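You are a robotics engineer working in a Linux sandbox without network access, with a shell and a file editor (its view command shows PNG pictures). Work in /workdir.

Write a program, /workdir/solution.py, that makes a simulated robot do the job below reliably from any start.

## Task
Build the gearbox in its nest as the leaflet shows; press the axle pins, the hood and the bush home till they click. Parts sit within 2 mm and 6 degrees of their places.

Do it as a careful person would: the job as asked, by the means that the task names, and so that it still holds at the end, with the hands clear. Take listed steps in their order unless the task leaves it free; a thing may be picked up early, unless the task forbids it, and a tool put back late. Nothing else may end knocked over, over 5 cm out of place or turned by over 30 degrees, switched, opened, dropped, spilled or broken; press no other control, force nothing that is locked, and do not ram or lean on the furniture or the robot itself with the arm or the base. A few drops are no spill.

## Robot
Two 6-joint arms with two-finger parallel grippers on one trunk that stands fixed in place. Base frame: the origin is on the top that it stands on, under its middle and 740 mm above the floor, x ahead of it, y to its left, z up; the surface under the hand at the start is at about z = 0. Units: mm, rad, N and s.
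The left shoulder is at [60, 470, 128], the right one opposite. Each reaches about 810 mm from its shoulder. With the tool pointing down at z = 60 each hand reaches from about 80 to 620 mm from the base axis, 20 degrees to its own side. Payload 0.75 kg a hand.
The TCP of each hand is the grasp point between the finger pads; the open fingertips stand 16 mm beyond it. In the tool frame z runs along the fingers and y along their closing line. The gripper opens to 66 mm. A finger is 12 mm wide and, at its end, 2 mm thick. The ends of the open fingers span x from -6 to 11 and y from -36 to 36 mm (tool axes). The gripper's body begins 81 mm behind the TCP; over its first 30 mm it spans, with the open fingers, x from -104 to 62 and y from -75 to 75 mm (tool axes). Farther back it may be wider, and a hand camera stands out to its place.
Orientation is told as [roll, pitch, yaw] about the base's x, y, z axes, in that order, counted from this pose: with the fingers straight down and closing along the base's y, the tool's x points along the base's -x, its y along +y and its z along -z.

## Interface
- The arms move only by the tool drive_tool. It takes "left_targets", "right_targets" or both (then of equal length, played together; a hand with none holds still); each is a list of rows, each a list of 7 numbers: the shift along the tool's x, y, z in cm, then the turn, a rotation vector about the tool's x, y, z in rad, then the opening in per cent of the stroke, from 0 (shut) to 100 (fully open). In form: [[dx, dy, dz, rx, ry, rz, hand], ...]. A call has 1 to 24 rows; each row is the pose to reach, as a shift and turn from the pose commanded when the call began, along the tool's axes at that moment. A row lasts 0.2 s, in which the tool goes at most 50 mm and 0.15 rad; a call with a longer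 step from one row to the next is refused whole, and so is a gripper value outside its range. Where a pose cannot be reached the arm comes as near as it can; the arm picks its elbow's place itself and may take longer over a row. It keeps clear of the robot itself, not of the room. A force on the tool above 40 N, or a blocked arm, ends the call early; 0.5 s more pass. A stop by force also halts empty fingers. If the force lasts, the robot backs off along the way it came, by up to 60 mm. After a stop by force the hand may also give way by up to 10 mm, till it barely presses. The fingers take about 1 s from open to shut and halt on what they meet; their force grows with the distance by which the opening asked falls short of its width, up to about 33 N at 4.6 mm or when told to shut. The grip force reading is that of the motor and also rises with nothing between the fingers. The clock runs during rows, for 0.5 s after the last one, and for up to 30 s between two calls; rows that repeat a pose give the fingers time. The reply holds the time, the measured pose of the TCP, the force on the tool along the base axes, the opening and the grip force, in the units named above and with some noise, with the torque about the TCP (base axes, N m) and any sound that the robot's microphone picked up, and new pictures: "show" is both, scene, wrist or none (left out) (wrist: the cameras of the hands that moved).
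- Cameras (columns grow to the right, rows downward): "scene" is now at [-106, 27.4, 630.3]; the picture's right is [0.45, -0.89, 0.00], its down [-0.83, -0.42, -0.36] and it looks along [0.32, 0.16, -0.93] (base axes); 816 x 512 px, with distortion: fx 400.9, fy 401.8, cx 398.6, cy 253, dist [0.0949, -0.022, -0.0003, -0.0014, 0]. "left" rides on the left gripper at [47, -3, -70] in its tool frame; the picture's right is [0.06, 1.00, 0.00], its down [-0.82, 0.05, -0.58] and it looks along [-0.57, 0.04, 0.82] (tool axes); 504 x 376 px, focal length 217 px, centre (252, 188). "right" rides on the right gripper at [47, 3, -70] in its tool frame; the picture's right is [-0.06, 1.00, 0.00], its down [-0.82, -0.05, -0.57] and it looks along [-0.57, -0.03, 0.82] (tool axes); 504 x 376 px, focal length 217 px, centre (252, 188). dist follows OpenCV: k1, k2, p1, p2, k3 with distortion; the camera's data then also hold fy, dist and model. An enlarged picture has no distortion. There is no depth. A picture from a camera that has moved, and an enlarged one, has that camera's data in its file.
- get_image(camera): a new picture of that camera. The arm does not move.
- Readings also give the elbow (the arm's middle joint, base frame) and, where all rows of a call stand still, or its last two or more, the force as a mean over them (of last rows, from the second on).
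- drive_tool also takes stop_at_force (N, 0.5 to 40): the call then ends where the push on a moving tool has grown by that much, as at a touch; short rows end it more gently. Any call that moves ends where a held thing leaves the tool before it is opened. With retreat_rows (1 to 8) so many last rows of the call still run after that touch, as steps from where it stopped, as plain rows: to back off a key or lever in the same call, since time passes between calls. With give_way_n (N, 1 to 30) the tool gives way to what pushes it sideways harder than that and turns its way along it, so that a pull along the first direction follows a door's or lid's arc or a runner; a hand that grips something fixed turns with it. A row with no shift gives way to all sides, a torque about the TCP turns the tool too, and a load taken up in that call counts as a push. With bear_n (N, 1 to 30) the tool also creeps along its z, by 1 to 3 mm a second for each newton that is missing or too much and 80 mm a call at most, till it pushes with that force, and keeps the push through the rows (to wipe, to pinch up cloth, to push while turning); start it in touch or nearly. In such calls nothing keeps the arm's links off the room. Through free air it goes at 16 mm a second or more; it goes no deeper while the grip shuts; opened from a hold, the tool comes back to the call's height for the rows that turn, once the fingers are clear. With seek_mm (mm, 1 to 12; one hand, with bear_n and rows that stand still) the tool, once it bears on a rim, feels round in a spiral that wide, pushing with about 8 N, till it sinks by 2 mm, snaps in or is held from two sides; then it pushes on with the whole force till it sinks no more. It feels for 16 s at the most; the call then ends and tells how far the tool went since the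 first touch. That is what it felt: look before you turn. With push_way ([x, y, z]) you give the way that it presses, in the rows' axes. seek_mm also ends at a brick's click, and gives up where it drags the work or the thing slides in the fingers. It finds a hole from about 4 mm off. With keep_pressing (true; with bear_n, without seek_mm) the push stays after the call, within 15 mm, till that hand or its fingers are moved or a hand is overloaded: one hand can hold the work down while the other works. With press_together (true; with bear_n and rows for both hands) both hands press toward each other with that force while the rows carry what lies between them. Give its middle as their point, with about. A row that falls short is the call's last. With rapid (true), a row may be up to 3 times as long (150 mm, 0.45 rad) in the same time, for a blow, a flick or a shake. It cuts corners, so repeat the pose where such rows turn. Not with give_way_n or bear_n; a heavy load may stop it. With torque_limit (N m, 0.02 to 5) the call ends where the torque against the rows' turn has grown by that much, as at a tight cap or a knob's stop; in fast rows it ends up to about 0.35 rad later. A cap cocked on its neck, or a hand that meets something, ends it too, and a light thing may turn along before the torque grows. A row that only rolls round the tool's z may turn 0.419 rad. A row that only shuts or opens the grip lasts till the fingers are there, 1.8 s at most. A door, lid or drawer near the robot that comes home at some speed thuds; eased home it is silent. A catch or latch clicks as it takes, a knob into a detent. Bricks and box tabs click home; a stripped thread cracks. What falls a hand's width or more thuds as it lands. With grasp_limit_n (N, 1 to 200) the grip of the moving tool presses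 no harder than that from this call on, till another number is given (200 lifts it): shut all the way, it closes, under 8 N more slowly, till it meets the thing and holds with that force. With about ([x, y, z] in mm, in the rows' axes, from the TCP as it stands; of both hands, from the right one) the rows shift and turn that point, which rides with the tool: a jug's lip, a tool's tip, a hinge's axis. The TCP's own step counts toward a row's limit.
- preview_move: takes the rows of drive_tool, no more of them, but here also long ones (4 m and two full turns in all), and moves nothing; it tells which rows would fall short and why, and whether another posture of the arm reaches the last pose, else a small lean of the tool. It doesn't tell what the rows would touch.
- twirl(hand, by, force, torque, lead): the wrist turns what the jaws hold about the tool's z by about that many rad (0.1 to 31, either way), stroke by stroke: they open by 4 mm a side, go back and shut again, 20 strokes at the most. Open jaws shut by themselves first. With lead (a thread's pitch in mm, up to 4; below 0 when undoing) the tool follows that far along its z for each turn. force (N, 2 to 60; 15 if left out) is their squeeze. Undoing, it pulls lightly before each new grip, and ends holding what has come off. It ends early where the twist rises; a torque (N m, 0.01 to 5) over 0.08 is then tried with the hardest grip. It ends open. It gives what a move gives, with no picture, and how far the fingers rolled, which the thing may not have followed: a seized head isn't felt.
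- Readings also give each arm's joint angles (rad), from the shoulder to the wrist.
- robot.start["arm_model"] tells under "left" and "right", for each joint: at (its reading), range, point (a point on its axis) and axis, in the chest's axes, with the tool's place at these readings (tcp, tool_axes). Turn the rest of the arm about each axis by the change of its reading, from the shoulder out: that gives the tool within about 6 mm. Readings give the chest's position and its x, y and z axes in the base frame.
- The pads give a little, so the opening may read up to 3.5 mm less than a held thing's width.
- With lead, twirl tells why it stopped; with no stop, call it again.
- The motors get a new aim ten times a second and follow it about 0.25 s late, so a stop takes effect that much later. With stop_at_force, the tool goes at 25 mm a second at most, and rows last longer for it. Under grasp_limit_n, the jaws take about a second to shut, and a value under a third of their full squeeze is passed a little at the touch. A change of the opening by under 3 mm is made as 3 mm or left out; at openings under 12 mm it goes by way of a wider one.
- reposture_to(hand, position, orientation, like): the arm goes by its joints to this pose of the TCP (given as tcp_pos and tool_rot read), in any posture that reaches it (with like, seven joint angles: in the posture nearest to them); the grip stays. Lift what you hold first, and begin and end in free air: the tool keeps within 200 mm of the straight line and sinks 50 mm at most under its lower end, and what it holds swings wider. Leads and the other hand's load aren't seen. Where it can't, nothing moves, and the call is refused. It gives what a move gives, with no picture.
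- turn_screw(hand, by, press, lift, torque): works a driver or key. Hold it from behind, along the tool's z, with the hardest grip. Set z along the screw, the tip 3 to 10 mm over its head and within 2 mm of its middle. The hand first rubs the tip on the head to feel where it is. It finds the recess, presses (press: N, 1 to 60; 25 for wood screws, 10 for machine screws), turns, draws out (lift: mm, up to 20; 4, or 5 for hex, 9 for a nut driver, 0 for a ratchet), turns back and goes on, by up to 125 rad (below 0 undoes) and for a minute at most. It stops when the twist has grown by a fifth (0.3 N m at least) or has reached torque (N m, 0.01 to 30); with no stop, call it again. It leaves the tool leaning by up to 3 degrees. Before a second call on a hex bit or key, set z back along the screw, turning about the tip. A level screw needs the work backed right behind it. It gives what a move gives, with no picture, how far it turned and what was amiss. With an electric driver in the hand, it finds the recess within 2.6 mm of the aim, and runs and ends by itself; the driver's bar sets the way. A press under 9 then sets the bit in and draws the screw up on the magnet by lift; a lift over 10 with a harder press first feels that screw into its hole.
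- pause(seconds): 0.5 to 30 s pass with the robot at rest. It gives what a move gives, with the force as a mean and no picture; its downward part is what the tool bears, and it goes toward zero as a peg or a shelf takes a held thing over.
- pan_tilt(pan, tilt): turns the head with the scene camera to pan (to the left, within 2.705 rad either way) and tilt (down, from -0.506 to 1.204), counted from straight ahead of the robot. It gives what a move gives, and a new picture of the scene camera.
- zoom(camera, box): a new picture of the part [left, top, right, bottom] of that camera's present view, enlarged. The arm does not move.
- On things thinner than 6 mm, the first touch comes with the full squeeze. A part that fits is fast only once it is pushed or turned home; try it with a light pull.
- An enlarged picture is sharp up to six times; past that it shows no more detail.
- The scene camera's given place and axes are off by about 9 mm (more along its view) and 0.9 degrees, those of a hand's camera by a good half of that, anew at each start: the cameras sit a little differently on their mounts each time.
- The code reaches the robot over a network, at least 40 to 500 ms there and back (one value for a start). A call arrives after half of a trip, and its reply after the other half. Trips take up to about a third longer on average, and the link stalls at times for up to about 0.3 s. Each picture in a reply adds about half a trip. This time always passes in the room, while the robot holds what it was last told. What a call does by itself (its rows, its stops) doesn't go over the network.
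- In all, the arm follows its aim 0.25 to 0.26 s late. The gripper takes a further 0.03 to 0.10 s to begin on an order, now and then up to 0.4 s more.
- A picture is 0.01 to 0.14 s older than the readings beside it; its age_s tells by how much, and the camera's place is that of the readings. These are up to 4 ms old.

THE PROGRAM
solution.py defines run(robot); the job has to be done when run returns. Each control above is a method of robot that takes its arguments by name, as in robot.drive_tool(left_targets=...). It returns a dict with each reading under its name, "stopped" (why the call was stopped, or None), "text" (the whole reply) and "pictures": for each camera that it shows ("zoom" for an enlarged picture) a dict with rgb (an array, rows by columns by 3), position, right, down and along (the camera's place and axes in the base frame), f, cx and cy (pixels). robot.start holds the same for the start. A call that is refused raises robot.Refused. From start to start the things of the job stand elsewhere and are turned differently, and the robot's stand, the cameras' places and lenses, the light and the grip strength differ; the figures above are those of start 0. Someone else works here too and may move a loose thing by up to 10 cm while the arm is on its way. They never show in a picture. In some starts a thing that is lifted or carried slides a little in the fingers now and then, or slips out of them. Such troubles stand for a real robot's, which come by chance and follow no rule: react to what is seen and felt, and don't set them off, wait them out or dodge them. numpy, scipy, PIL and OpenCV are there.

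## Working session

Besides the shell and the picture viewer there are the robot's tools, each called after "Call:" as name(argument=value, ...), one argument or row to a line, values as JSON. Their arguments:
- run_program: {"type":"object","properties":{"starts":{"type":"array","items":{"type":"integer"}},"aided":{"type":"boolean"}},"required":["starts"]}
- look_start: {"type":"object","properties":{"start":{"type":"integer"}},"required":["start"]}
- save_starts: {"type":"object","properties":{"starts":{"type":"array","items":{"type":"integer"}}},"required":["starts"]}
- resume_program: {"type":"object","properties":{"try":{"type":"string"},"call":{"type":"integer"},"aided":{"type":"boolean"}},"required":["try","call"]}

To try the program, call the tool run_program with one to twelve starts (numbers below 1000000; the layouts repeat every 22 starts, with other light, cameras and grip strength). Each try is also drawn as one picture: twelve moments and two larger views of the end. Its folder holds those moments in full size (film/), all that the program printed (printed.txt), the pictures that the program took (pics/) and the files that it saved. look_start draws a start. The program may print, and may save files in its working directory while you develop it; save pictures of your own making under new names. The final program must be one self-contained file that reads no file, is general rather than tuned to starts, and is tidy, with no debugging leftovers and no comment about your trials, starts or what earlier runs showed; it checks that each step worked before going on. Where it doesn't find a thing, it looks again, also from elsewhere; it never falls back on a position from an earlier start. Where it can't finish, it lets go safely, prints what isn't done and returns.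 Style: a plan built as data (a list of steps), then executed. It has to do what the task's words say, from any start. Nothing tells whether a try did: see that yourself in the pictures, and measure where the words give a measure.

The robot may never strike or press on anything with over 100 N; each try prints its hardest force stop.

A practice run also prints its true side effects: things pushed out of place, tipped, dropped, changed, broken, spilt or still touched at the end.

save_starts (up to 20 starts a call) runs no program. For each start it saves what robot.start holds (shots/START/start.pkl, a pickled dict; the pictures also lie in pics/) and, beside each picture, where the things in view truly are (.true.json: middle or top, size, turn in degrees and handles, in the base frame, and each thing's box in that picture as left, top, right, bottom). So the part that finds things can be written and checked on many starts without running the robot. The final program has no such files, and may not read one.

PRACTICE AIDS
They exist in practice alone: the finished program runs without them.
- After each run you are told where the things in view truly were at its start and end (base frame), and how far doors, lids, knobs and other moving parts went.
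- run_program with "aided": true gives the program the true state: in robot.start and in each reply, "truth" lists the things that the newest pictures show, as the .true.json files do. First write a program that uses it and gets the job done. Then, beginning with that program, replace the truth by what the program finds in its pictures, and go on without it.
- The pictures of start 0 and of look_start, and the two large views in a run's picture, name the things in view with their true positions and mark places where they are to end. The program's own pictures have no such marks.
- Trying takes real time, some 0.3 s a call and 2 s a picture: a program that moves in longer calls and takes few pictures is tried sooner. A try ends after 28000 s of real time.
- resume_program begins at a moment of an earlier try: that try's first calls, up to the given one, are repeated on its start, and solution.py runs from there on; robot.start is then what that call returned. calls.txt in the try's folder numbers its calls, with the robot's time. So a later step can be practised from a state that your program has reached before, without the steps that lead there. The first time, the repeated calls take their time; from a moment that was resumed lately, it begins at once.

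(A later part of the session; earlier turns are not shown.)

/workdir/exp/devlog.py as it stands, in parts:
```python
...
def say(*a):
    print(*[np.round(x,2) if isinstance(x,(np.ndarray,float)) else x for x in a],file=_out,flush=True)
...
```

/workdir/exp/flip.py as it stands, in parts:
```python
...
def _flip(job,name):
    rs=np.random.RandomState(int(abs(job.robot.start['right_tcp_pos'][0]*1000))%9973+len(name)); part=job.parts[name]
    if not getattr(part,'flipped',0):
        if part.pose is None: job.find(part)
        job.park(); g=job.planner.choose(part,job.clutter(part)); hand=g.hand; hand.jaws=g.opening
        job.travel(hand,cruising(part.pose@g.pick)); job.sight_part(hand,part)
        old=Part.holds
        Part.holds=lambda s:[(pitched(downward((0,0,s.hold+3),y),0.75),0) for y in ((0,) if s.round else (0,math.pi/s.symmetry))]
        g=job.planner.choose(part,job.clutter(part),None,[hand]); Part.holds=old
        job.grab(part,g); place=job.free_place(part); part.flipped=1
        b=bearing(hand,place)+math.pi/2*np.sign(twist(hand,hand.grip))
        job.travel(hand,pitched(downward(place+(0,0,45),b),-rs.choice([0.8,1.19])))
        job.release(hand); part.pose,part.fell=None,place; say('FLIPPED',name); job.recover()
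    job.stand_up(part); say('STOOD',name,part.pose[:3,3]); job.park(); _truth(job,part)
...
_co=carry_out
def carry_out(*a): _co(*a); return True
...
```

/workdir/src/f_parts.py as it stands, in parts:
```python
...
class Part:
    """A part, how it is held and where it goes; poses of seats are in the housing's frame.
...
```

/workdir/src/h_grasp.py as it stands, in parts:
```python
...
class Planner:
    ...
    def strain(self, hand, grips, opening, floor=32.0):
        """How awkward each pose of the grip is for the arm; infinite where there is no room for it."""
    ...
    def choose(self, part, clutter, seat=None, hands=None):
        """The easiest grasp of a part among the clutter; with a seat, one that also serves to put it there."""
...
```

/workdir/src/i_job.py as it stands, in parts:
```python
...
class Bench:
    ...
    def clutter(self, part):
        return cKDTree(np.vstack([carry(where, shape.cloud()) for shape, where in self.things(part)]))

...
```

Call:
run_program(
  starts=[3,4,11,15],
  aided=true,
)

```text
start 3: the program crashed; ended at 116 s after 57 calls; force stops 0; side effects: none; picture: runs/034_start3/film.png
truly, at the start (base frame, mm): gear housing middle [64.0, -153.0, 20.0], turned -16.0 degrees; white gear middle [179.0, 237.0, 18.0], turned 89.0 degrees; yellow gear middle [180.0, 297.0, 18.0], turned 89.0 degrees; red gear middle [179.0, 177.0, 18.0], turned 89.0 degrees; output gear middle [235.0, 41.0, 10.0], turned -130.0 degrees; worm motor middle [265.0, -186.0, 8.0], turned -15.0 degrees; motor driver board middle [179.0, -360.0, 7.0], turned 15.0 degrees; gearbox hood middle [-48.0, 186.0, 10.0], turned 37.0 degrees; output bush middle [306.0, -284.0, 6.0], turned -47.0 degrees; gear parts board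 middle [134.0, 237.0, 9.0], turned 89.0 degrees; housing parts board middle [100.0, -220.0, 6.0], turned 85.0 degrees
truly, at the end (base frame, mm): gear housing middle [64.0, -153.0, 20.0], turned -16.0 degrees; white gear middle [179.0, 237.0, 18.0], turned 89.0 degrees; yellow gear middle [180.0, 297.0, 18.0], turned 89.0 degrees; red gear middle [179.0, 177.0, 18.0], turned 89.0 degrees; output gear middle [235.0, 41.0, 10.0], turned -130.0 degrees; worm motor middle [265.0, -186.0, 8.0], turned -15.0 degrees; motor driver board middle [179.0, -360.0, 7.0], turned 15.0 degrees; gearbox hood middle [-48.0, 186.0, 10.0], turned 37.0 degrees; output bush middle [306.0, -284.0, 6.0], turned -47.0 degrees; housing parts board middle [100.0, -220.0, 6.0], turned 85.0 degrees; gear parts board middle [134.0, 237.0, 9.0], turned 89.0 degrees; gearbox leaflet middle [-173.0, -152.0, 133.0], turned 88.0 degrees
Traceback (most recent call last):
  File "solution.py", line 2324, in run
    try: _run(spy)
         ~~~~^^^^^
  File "solution.py", line 2279, in run
    if not carry_out(job, action, arguments):
           ~~~~~~~~~^^^^^^^^^^^^^^^^^^^^^^^^
  File "solution.py", line 2351, in carry_out
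    def carry_out(*a): _co(*a); return True
                       ~~~^^^^
  File "solution.py", line 2267, in carry_out
    action(job, *arguments)
    ~~~~~~^^^^^^^^^^^^^^^^^
  File "solution.py", line 2344, in _flip
    job.grab(part,g); place=job.free_place(part); part.flipped=1
    ~~~~~~~~^^^^^^^^
  File "solution.py", line 1947, in grab
    hand = grasp.hand
           ^^^^^^^^^^
AttributeError: 'NoneType' object has no attribute 'hand'

start 4: the program crashed; ended at 141 s after 73 calls; force stops 0; side effects: none; picture: runs/034_start4/film.png
truly, at the start (base frame, mm): gear housing middle [31.0, -176.0, 20.0], turned 164.0 degrees; white gear middle [167.0, 213.0, 18.0], turned 82.0 degrees; yellow gear middle [175.0, 272.0, 18.0], turned 82.0 degrees; red gear middle [158.0, 154.0, 18.0], turned 82.0 degrees; output gear middle [256.0, 102.0, 10.0], turned -34.0 degrees; worm motor middle [223.0, 34.0, 8.0], turned -54.0 degrees; motor driver board middle [309.0, -34.0, 7.0], turned -85.0 degrees; gearbox hood middle [-116.0, 233.0, 10.0], turned 89.0 degrees; output bush middle [278.0, -271.0, 6.0], turned -48.0 degrees; housing parts board middle [122.0, -181.0, 6.0], turned 93.0 degrees; gear parts board middle [122.0, 219.0, 9.0], turned 82.0 degrees
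truly, at the end (base frame, mm): gear housing middle [31.0, -176.0, 20.0], turned 164.0 degrees; white gear middle [167.0, 213.0, 18.0], turned 82.0 degrees; red gear middle [158.0, 154.0, 18.0], turned 82.0 degrees; output gear middle [256.0, 102.0, 10.0], turned -34.0 degrees; worm motor middle [223.0, 34.0, 8.0], turned -54.0 degrees; motor driver board middle [309.0, -34.0, 7.0], turned -85.0 degrees; axle pin middle [78.0, 155.0, 17.0], turned 82.0 degrees; axle pin middle [83.0, 189.0, 17.0], turned 82.0 degrees; output bush middle [278.0, -271.0, 6.0], turned -48.0 degrees; gear parts board middle [122.0, 219.0, 9.0], turned 82.0 degrees; housing parts board middle [122.0, -181.0, 6.0], turned 93.0 degrees; gearbox leaflet middle [-171.0, -110.0, 133.0], turned 87.0 degrees
Traceback (most recent call last):
  File "solution.py", line 2324, in run
    try: _run(spy)
         ~~~~^^^^^
  File "solution.py", line 2279, in run
    if not carry_out(job, action, arguments):
           ~~~~~~~~~^^^^^^^^^^^^^^^^^^^^^^^^
  File "solution.py", line 2351, in carry_out
    def carry_out(*a): _co(*a); return True
                       ~~~^^^^
  File "solution.py", line 2267, in carry_out
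    action(job, *arguments)
    ~~~~~~^^^^^^^^^^^^^^^^^
  File "solution.py", line 2344, in _flip
    job.grab(part,g); place=job.free_place(part); part.flipped=1
    ~~~~~~~~^^^^^^^^
  File "solution.py", line 1947, in grab
    hand = grasp.hand
           ^^^^^^^^^^
AttributeError: 'NoneType' object has no attribute 'hand'

start 11: the program crashed; ended at 114 s after 56 calls; force stops 0; side effects: none; picture: runs/034_start11/film.png
truly, at the start (base frame, mm): gear housing middle [66.0, -155.0, 20.0], turned 177.0 degrees; white gear middle [227.0, 272.0, 18.0], turned 68.0 degrees; yellow gear middle [249.0, 327.0, 18.0], turned 68.0 degrees; red gear middle [205.0, 216.0, 18.0], turned 68.0 degrees; output gear middle [253.0, 121.0, 10.0], turned 6.0 degrees; worm motor middle [234.0, -17.0, 8.0], turned 49.0 degrees; motor driver board middle [21.0, -283.0, 10.0], turned -148.0 degrees; gearbox hood middle [-17.0, 235.0, 10.0], turned -4.0 degrees; output bush middle [204.0, -385.0, 6.0], turned -171.0 degrees; gear parts board middle [185.0, 289.0, 9.0], turned 68.0 degrees; housing parts board middle [87.0, -188.0, 6.0], turned 81.0 degrees
truly, at the end (base frame, mm): gear housing middle [66.0, -155.0, 20.0], turned 177.0 degrees; white gear middle [227.0, 272.0, 18.0], turned 68.0 degrees; yellow gear middle [249.0, 327.0, 18.0], turned 68.0 degrees; red gear middle [205.0, 216.0, 18.0], turned 68.0 degrees; output gear middle [253.0, 121.0, 10.0], turned 6.0 degrees; worm motor middle [234.0, -17.0, 8.0], turned 49.0 degrees; motor driver board middle [21.0, -283.0, 10.0], turned -148.0 degrees; gearbox hood middle [-17.0, 235.0, 10.0], turned -4.0 degrees; output bush middle [204.0, -385.0, 6.0], turned -171.0 degrees; housing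 parts board middle [87.0, -188.0, 6.0], turned 81.0 degrees; gear parts board middle [185.0, 289.0, 9.0], turned 68.0 degrees; gearbox leaflet middle [-170.0, -125.0, 133.0], turned 89.0 degrees
Traceback (most recent call last):
  File "solution.py", line 2324, in run
    try: _run(spy)
         ~~~~^^^^^
  File "solution.py", line 2279, in run
    if not carry_out(job, action, arguments):
           ~~~~~~~~~^^^^^^^^^^^^^^^^^^^^^^^^
  File "solution.py", line 2351, in carry_out
    def carry_out(*a): _co(*a); return True
                       ~~~^^^^
  File "solution.py", line 2267, in carry_out
    action(job, *arguments)
    ~~~~~~^^^^^^^^^^^^^^^^^
  File "solution.py", line 2344, in _flip
    job.grab(part,g); place=job.free_place(part); part.flipped=1
    ~~~~~~~~^^^^^^^^
  File "solution.py", line 1947, in grab
    hand = grasp.hand
           ^^^^^^^^^^
AttributeError: 'NoneType' object has no attribute 'hand'

start 15: the program crashed; ended at 109 s after 58 calls; force stops 0; side effects: none; picture: runs/034_start15/film.png
truly, at the start (base frame, mm): gear housing middle [10.0, -187.0, 19.0], turned 70.0 degrees; white gear middle [283.0, 233.0, 18.0], turned 73.0 degrees; yellow gear middle [301.0, 290.0, 18.0], turned 73.0 degrees; red gear middle [265.0, 176.0, 18.0], turned 73.0 degrees; output gear middle [74.0, 126.0, 10.0], turned -152.0 degrees; worm motor middle [316.0, -139.0, 8.0], turned -60.0 degrees; motor driver board middle [284.0, -301.0, 7.0], turned -53.0 degrees; gearbox hood middle [-35.0, 200.0, 10.0], turned -66.0 degrees; output bush middle [263.0, -214.0, 6.0], turned 123.0 degrees; gear parts board middle [240.0, 246.0, 9.0], turned 73.0 degrees; housing parts board middle [107.0, -195.0, 6.0], turned 87.0 degrees
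truly, at the end (base frame, mm): gear housing middle [10.0, -187.0, 19.0], turned 70.0 degrees; white gear middle [283.0, 233.0, 18.0], turned 73.0 degrees; yellow gear middle [301.0, 290.0, 18.0], turned 73.0 degrees; red gear middle [265.0, 176.0, 18.0], turned 73.0 degrees; output gear middle [74.0, 126.0, 10.0], turned -152.0 degrees; worm motor middle [316.0, -139.0, 8.0], turned -60.0 degrees; motor driver board middle [284.0, -301.0, 7.0], turned -53.0 degrees; axle pin middle [186.0, 190.0, 17.0], turned 73.0 degrees; axle pin middle [196.0, 223.0, 17.0], turned 73.0 degrees; axle pin middle [207.0, 257.0, 17.0], turned 73.0 degrees; gearbox hood middle [-35.0, 200.0, 10.0], turned -66.0 degrees; output bush middle [263.0, -214.0, 6.0], turned 123.0 degrees; housing parts board middle [107.0, -195.0, 6.0], turned 87.0 degrees; gear parts board middle [240.0, 246.0, 9.0], turned 73.0 degrees
Traceback (most recent call last):
  File "solution.py", line 2324, in run
    try: _run(spy)
         ~~~~^^^^^
  File "solution.py", line 2279, in run
    if not carry_out(job, action, arguments):
           ~~~~~~~~~^^^^^^^^^^^^^^^^^^^^^^^^
  File "solution.py", line 2351, in carry_out
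    def carry_out(*a): _co(*a); return True
                       ~~~^^^^
  File "solution.py", line 2267, in carry_out
    action(job, *arguments)
    ~~~~~~^^^^^^^^^^^^^^^^^
  File "solution.py", line 2344, in _flip
    job.grab(part,g); place=job.free_place(part); part.flipped=1
    ~~~~~~~~^^^^^^^^
  File "solution.py", line 1947, in grab
    hand = grasp.hand
           ^^^^^^^^^^
AttributeError: 'NoneType' object has no attribute 'hand'
```

```bash
cd /workdir && python3 - <<'E'
s=open('exp/flip.py').read()
s=s.replace("g=job.planner.choose(part,job.clutter(part),None,[hand]); Part.holds=old","Planner.strain.__defaults__=(-20,); g=job.planner.choose(part,job.clutter(part)); Part.holds=old; Planner.strain.__defaults__=(32.0,); hand=g.hand")
s=s.replace("def carry_out(*a): _co(*a); return True","def carry_out(*a):\n    try: _co(*a)\n    except Exception: say(traceback.format_exc()[-600:])\n    return True")
open('exp/flip.py','w').write(s)
E
./build exp/devlog.py exp/flip.py && echo ok
```

```text
ok
```

Call:
run_program(
  starts=[3,15],
  aided=true,
)

```text
start 3: the program ran to its end; ended at 1163 s after 593 calls; force stops 1, the hardest at 40 N; side effects: none; picture: runs/035_start3/film.png
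truly, at the start (base frame, mm): gear housing middle [64.0, -153.0, 20.0], turned -16.0 degrees; white gear middle [179.0, 237.0, 18.0], turned 89.0 degrees; yellow gear middle [180.0, 297.0, 18.0], turned 89.0 degrees; red gear middle [179.0, 177.0, 18.0], turned 89.0 degrees; output gear middle [235.0, 41.0, 10.0], turned -130.0 degrees; worm motor middle [265.0, -186.0, 8.0], turned -15.0 degrees; motor driver board middle [179.0, -360.0, 7.0], turned 15.0 degrees; gearbox hood middle [-48.0, 186.0, 10.0], turned 37.0 degrees; output bush middle [306.0, -284.0, 6.0], turned -47.0 degrees; gear parts board middle [134.0, 237.0, 9.0], turned 89.0 degrees; housing parts board middle [100.0, -220.0, 6.0], turned 85.0 degrees
truly, at the end (base frame, mm): gear housing middle [64.0, -153.0, 20.0], turned -16.0 degrees; white gear middle [243.0, -17.0, 5.0], turned 161.0 degrees; yellow gear middle [176.0, 301.0, 18.0], turned 90.0 degrees; red gear middle [177.0, 181.0, 18.0], turned 90.0 degrees; output gear middle [234.0, 42.0, 10.0], turned -131.0 degrees; worm motor middle [246.0, -42.0, 22.0], turned 118.0 degrees; motor driver board middle [202.0, -73.0, 7.0], turned 169.0 degrees; axle pin middle [97.0, 170.0, 17.0], turned 90.0 degrees; axle pin middle [97.0, 205.0, 17.0], turned 90.0 degrees; axle pin middle [97.0, 240.0, 17.0], turned 90.0 degrees; output bush middle [242.0, -80.0, 6.0], turned -61.0 degrees; gear parts board middle [132.0, 241.0, 9.0], turned 90.0 degrees; housing parts board middle [100.0, -220.0, 6.0], turned 85.0 degrees
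Setback: the motor is nowhere to be seen
Setback: the fingers missed the motor
Setback: the motor has moved
Setback: the fingers missed the driver board
Setback: the fingers missed the driver board
Setback: the fingers missed the driver board
Setback: the left hand cannot reach there
The gearbox is built.

start 15: the program ran to its end; ended at 610 s after 328 calls; force stops 0; side effects: none; picture: runs/035_start15/film.png
truly, at the start (base frame, mm): gear housing middle [10.0, -187.0, 19.0], turned 70.0 degrees; white gear middle [283.0, 233.0, 18.0], turned 73.0 degrees; yellow gear middle [301.0, 290.0, 18.0], turned 73.0 degrees; red gear middle [265.0, 176.0, 18.0], turned 73.0 degrees; output gear middle [74.0, 126.0, 10.0], turned -152.0 degrees; worm motor middle [316.0, -139.0, 8.0], turned -60.0 degrees; motor driver board middle [284.0, -301.0, 7.0], turned -53.0 degrees; gearbox hood middle [-35.0, 200.0, 10.0], turned -66.0 degrees; output bush middle [263.0, -214.0, 6.0], turned 123.0 degrees; gear parts board middle [240.0, 246.0, 9.0], turned 73.0 degrees; housing parts board middle [107.0, -195.0, 6.0], turned 87.0 degrees
truly, at the end (base frame, mm): gear housing middle [10.0, -187.0, 19.0], turned 70.0 degrees; white gear middle [249.0, 47.0, 5.0], turned 166.0 degrees; yellow gear middle [300.0, 290.0, 18.0], turned 73.0 degrees; red gear middle [264.0, 176.0, 18.0], turned 73.0 degrees; output gear middle [319.0, 44.0, 10.0], turned 88.0 degrees; worm motor middle [268.0, -19.0, 8.0], turned 91.0 degrees; motor driver board middle [205.0, -60.0, 7.0], turned -126.0 degrees; axle pin middle [185.0, 190.0, 17.0], turned 73.0 degrees; axle pin middle [195.0, 223.0, 17.0], turned 73.0 degrees; axle pin middle [205.0,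 257.0, 17.0], turned 73.0 degrees; gearbox hood middle [-35.0, 200.0, 10.0], turned -66.0 degrees; output bush middle [241.0, -78.0, 6.0], turned -135.0 degrees; gear parts board middle [239.0, 247.0, 9.0], turned 73.0 degrees; housing parts board middle [107.0, -195.0, 6.0], turned 87.0 degrees
Setback: the white gear slipped out of the fingers
The gearbox is built.
```

```bash
cd /workdir && for s in 3 15; do W=150 ./f 035_start$s | grep -v "bands\|  sight\|  held\|again 0.[6-9]" | sed -n '/flip motor/,$p' | sed 's/  */ /g'; done
```

```text
== flip motor call 53 clock 84.2
 shut 18.4 20.0 [ 0.03 -0.22 0.69 0.03 0.14 0. ]
FLIPPED motor
 inspect motor [252.3 -40.3 12. ] 0.16 [251.33 -38.62 9.54] tilt 86.12 pic 46
 TRUTH worm motor [246.0, -48.0, 22.0] tilt 90
 TRUTH motor driver board [179.0, -360.0, 7.0] tilt 0
 inspect motor [247.19 -36.9 12. ] 0.15 [249.48 -37.33 5.95] tilt 85.22 pic 107
 TRUTH worm motor [246.0, -48.0, 22.0] tilt 90
 TRUTH motor driver board [179.0, -360.0, 7.0] tilt 0
SETBACK the motor is nowhere to be seen
 inspect motor [148.8 79.95 12. ] 0.17 [146.99 85.15 21.41] tilt 97.1 pic 168
 inspect motor [161.1 30.75 12. ] 0.09 [167.6 31.3 18.51] tilt 67.68 pic 169
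 inspect motor [105.75 79.95 12. ] 0.15 [123.91 81.15 21.63] tilt 160.81 pic 170
 TRUTH worm motor [246.0, -48.0, 22.0] tilt 90
 TRUTH motor driver board [179.0, -360.0, 7.0] tilt 0
 inspect motor [ 99.6 -61.5 12. ] 0.28 [101.26 -64.23 31.84] tilt 81.0 pic 172
 inspect motor [142.65 -61.5 12. ] 0.25 [163.75 -59.95 20.74] tilt 118.21 pic 173
 inspect motor [111.9 -30.75 12. ] 0.13 [107.8 -38.95 30.66] tilt 132.89 pic 174
 TRUTH worm motor [246.0, -48.0, 22.0] tilt 90
 TRUTH motor driver board [179.0, -360.0, 7.0] tilt 0
 inspect motor [142.65 110.69 12. ] 0.24 [158.05 112.65 24.11] tilt 70.44 pic 176
 inspect motor [ 99.6 110.69 12. ] 0.32 [ 98.91 111.67 21.73] tilt 69.65 pic 177
 inspect motor [111.9 79.95 12. ] 0.16 [115.17 86.68 25.19] tilt 155.03 pic 178
 TRUTH worm motor [246.0, -48.0, 22.0] tilt 90
 TRUTH motor driver board [179.0, -360.0, 7.0] tilt 0
 inspect motor [167.25 110.69 12. ] 0.27 [161.68 115.15 28.32] tilt 97.95 pic 180
 inspect motor [142.65 110.69 12. ] 0.33 [150.35 113.11 31.2 ] tilt 83.94 pic 181
 inspect motor [ 99.6 110.69 12. ] 0.27 [105.43 111.48 25.93] tilt 83.84 pic 182
 TRUTH worm motor [246.0, -48.0, 22.0] tilt 90
 TRUTH motor driver board [179.0, -360.0, 7.0] tilt 0
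UPEND motor left 7.0 width 20.0 leans [ 9.6 -58.44] tilts [83.94 15.68] [8.27 0. 7.74]
 again 0.45 [-2.56 -0.16 -2.66 -4.44 4.53 -1.12] pic 184
 shut 0.0 20.0 [-0.14 0.51 0.2 -0.09 0.16 -0.2 ]
SETBACK the fingers missed the motor
 inspect motor [112.19 162.84 12. ] 0.26 [102.17 181.06 22.92] tilt 155.12 pic 186
 inspect motor [173.69 82.89 12. ] 0.12 [173.33 77.55 12.35] tilt 76.24 pic 187
 inspect motor [167.54 113.64 12. ] 0.28 [165.09 119.2 22.77] tilt 113.23 pic 188
 TRUTH worm motor [246.0, -48.0, 22.0] tilt 90
 TRUTH motor driver board [179.0, -360.0, 7.0] tilt 0
 inspect motor [247.19 -36.9 12. ] 0.19 [249.79 -40.11 16.75] tilt 83.62 pic 249
 TRUTH worm motor [246.0, -48.0, 22.0] tilt 90
 TRUTH motor driver board [179.0, -360.0, 7.0] tilt 0
UPEND motor left 18.45 width 20.0 leans [ 9.71 -58.44] tilts [113.23 45.11] [6.82 0. 8.09]
 again 0.28 [ -8.63 -11.61 1.35 4.96 1.1 -0.75] pic 251
SETBACK the motor has moved
== flip driver board call 300 clock 720.7
 shut 10.8 12.1 [ 0.14 0.1 0.4 0.28 0.49 -0.18]
FLIPPED driver board
 inspect driver board [209.77 -68. 12. ] 0.98 [211.1 -68.08 4.39] tilt 176.71 pic 257
UPEND driver board right 32.81 width 16.0 leans [ 48.59 -68.18] tilts [176.71 62.91] [ 0.29 -0. 2.13]
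 shut 0.0 16.0 [ 8.73 -2.25 -10.53 0.28 1.15 0.35]
SETBACK the fingers missed the driver board
 inspect driver board [205.96 -66.83 12. ] 0.84 [210.91 -68.32 4.18] tilt 179.08 pic 261
UPEND driver board right 33.05 width 16.0 leans [ 48.69 -68.18] tilts [179.08 63.1 ] [-0.85 0. 3.12]
 ! 368 drive_tool stopped in row 3 (right hand): the force on the tool passed its limit at 40 N (the readings are from after the None []
 shut 0.0 16.0 [ 12.96 -2.37 -13.25 0.68 1.73 0.26]
SETBACK the fingers missed the driver board
 inspect driver board [205.92 -66.73 12. ] 0.85 [211.2 -68.28 4.43] tilt 178.88 pic 265
UPEND driver board right 32.88 width 16.0 leans [ 48.69 -68.18] tilts [178.88 63.07] [-0.85 0. 3.12]
 shut 0.0 16.0 [ 8.51 -1.73 -10.9 -0.21 0.99 0.08]
SETBACK the fingers missed the driver board
== flip white gear call 394 clock 885.9
 shut 10.4 13.0 [ 0.05 -0.57 0.12 0.46 -0.07 0.03]
FLIPPED white gear
 inspect white gear [239.12 -16.29 12. ] 0.62 [244.71 -11.82 2.79] tilt 0.14 pic 273
STOOD white gear [244.73 -11.82 -2.11]
== flip output gear call 423 clock 941.3
 shut 12.8 14.0 [-0.03 0.11 -0.5 -0.12 0.04 0.24]
SETBACK the left hand cannot reach there
 inspect output gear [236.6 49.6 12. ] 0.75 [233.48 47.77 8.01] tilt 0.12 pic 279
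STOOD output gear [233.49 47.75 -1.94]
== flip bush call 452 clock 993.3
 shut 23.6 25.0 [ 0.13 -0.23 0.43 -0.3 0.28 0.09]
FLIPPED bush
 inspect bush [221.98 -61.32 12. ] 0.47 [223.98 -59.8 11.09] tilt 122.26 pic 285
 inspect bush [232. -71.34 12. ] 0.45 [223.87 -59.9 11.52] tilt 122.27 pic 286
 inspect bush [235.34 -57.98 12. ] 0.47 [223.84 -59.88 11.87] tilt 121.99 pic 287
 TRUTH output bush [222.0, -65.0, 14.0] tilt 121
 inspect bush [221.9 -60.09 12. ] 0.48 [224.02 -59.75 10.81] tilt 122.48 pic 348
 inspect bush [231.91 -70.11 12. ] 0.45 [223.84 -59.83 11.25] tilt 122.28 pic 349
 TRUTH output bush [222.0, -65.0, 14.0] tilt 121
 inspect bush [191.85 206.99 12. ] 0.29 [191.22 211.8 23.33] tilt 112.65 pic 351
 inspect bush [188.51 257.07 12. ] 0.11 [185.79 252.6 28.27] tilt 85.04 pic 352
 inspect bush [155.13 196.98 12. ] 0.3 [157.22 176.89 7.01] tilt 85.89 pic 353
 TRUTH output bush [222.0, -65.0, 14.0] tilt 121
UPEND bush right 17.02 width 24.61 leans [-19.47 48.7 ] tilts [122.48 54.31] [-1.46 -2.53 6.18]
 again 0.53 [ 0.44 2.31 0.25 2.12 -6.34 -2.54] pic 355
 shut 23.8 24.61 [-0.13 0.55 -0.18 0.03 -0.26 -0.59]
 inspect bush [238.68 -78.02 12. ] 0.69 [243.35 -74.78 3.85] tilt 1.13 pic 357
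 TRUTH output bush [242.0, -80.0, 6.0] tilt 0
STOOD bush [243.25 -74.83 -1.65]
 TRUTH output bush [242.0, -80.0, 6.0] tilt 0
== take the hands away call 573 clock 1162.2
== end call 573 cpu 545.97
== flip motor call 54 clock 77.5
 shut 18.9 20.0 [-0.61 0.68 0.49 -0.4 0.57 -0.07]
FLIPPED motor
 inspect motor [252.3 -22.15 12. ] 0.55 [254.95 -21.25 5.67] tilt 178.35 pic 47
 TRUTH worm motor [254.0, -22.0, 8.0] tilt 180
 TRUTH motor driver board [284.0, -301.0, 7.0] tilt 0
UPEND motor right 33.43 width 20.0 leans [ 48.68 -68.18] tilts [178.35 62.37] [6. 0. 5.78]
 again 0.55 [ 1.14 -0.49 -0.74 -1.74 0.57 0.57] pic 49
 shut 18.5 20.0 [-0.94 -0.23 -0.41 0.04 0.26 -0.18]
 inspect motor [270.75 -16.3 12. ] 0.44 [269.01 -18.31 7.3 ] tilt 1.15 pic 51
 inspect motor [252.3 -34.75 12. ] 0.39 [269.13 -18.32 7.68] tilt 0.86 pic 52
 TRUTH worm motor [269.0, -19.0, 8.0] tilt 0
 TRUTH motor driver board [284.0, -301.0, 7.0] tilt 0
 inspect motor [267.3 -21.79 12. ] 0.44 [269.28 -18.2 7.61] tilt 0.98 pic 74
 TRUTH worm motor [269.0, -19.0, 8.0] tilt 0
 TRUTH motor driver board [284.0, -301.0, 7.0] tilt 0
STOOD motor [269.05 -26.54 -0.49]
 TRUTH worm motor [269.0, -19.0, 8.0] tilt 0
 TRUTH motor driver board [284.0, -301.0, 7.0] tilt 0
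== flip driver board call 131 clock 288.8
 shut 10.8 12.1 [-0.57 0.77 -0.58 0.02 -0.09 -0.02]
FLIPPED driver board
 inspect driver board [207.55 -61.33 12. ] 0.74 [206.2 -58.41 5.81] tilt 0.28 pic 80
 TRUTH motor driver board [205.0, -60.0, 7.0] tilt 0
STOOD driver board [206.22 -58.39 -0.55]
 TRUTH motor driver board [205.0, -60.0, 7.0] tilt 0
== flip white gear call 158 clock 336.5
 shut 10.5 13.0 [-1.02 0.29 -0.4 0.28 0.3 0.17]
 ! 173 drive_tool stopped in row 1 (left hand): the held thing left the tool; the commanded pose is now the measured one None []
SETBACK the white gear slipped out of the fingers
 inspect white gear [234.8 57.35 12. ] 1.08 [235.96 58.94 4. ] tilt 179.91 pic 86
 TRUTH white gear [235.0, 59.0, 5.0] tilt 180
UPEND white gear left 32.94 width 27.79 leans [ 48.7 -68.18] tilts [179.91 63.07] [-0.82 0.24 1.66]
 shut 24.1 27.79 [ 0.41 0.53 -0.28 0.15 0.21 0.22]
 inspect white gear [246.83 50.83 12. ] 0.64 [249.63 47.06 4.12] tilt 0.25 pic 90
 TRUTH white gear [249.0, 47.0, 5.0] tilt 0
STOOD white gear [249.62 47.04 -0.78]
 TRUTH white gear [249.0, 47.0, 5.0] tilt 0
== flip output gear call 209 clock 440.1
 shut 12.9 14.0 [-0.86 -0.09 -0.07 0.24 0.12 0.12]
FLIPPED output gear
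 inspect output gear [278.47 25.28 12. ] 0.29 [280.76 21.88 9.43] tilt 125.73 pic 96
 TRUTH output gear [280.0, 22.0, 11.0] tilt 126
 inspect output gear [279.04 21.42 12. ] 0.71 [280.59 22.04 9.14] tilt 125.56 pic 118
 TRUTH output gear [280.0, 22.0, 11.0] tilt 126
UPEND output gear left 16.16 width 37.15 leans [ 29.15 -58.44] tilts [125.56 37.98] [4.97 1.33 4.49]
 shut 34.3 37.15 [-0.19 -0.79 -0.8 0.28 -0.54 -0.17]
 inspect output gear [321.36 46.72 12. ] 0.8 [319.37 44.08 8.82] tilt 0.25 pic 122
 TRUTH output gear [319.0, 44.0, 10.0] tilt 0
STOOD output gear [319.41 44.08 -1.13]
 TRUTH output gear [319.0, 44.0, 10.0] tilt 0
== flip bush call 287 clock 565.6
 shut 23.4 25.0 [-0.29 -0.41 -0.13 -0.05 0.07 0.12]
FLIPPED bush
 inspect bush [239.31 -80.66 12. ] 0.82 [241.45 -77.02 5.86] tilt 0.83 pic 128
 TRUTH output bush [241.0, -78.0, 6.0] tilt 0
STOOD bush [241.5 -76.96 0.36]
 TRUTH output bush [241.0, -78.0, 6.0] tilt 0
== take the hands away call 313 clock 610.3
== end call 313 cpu 188.56
```

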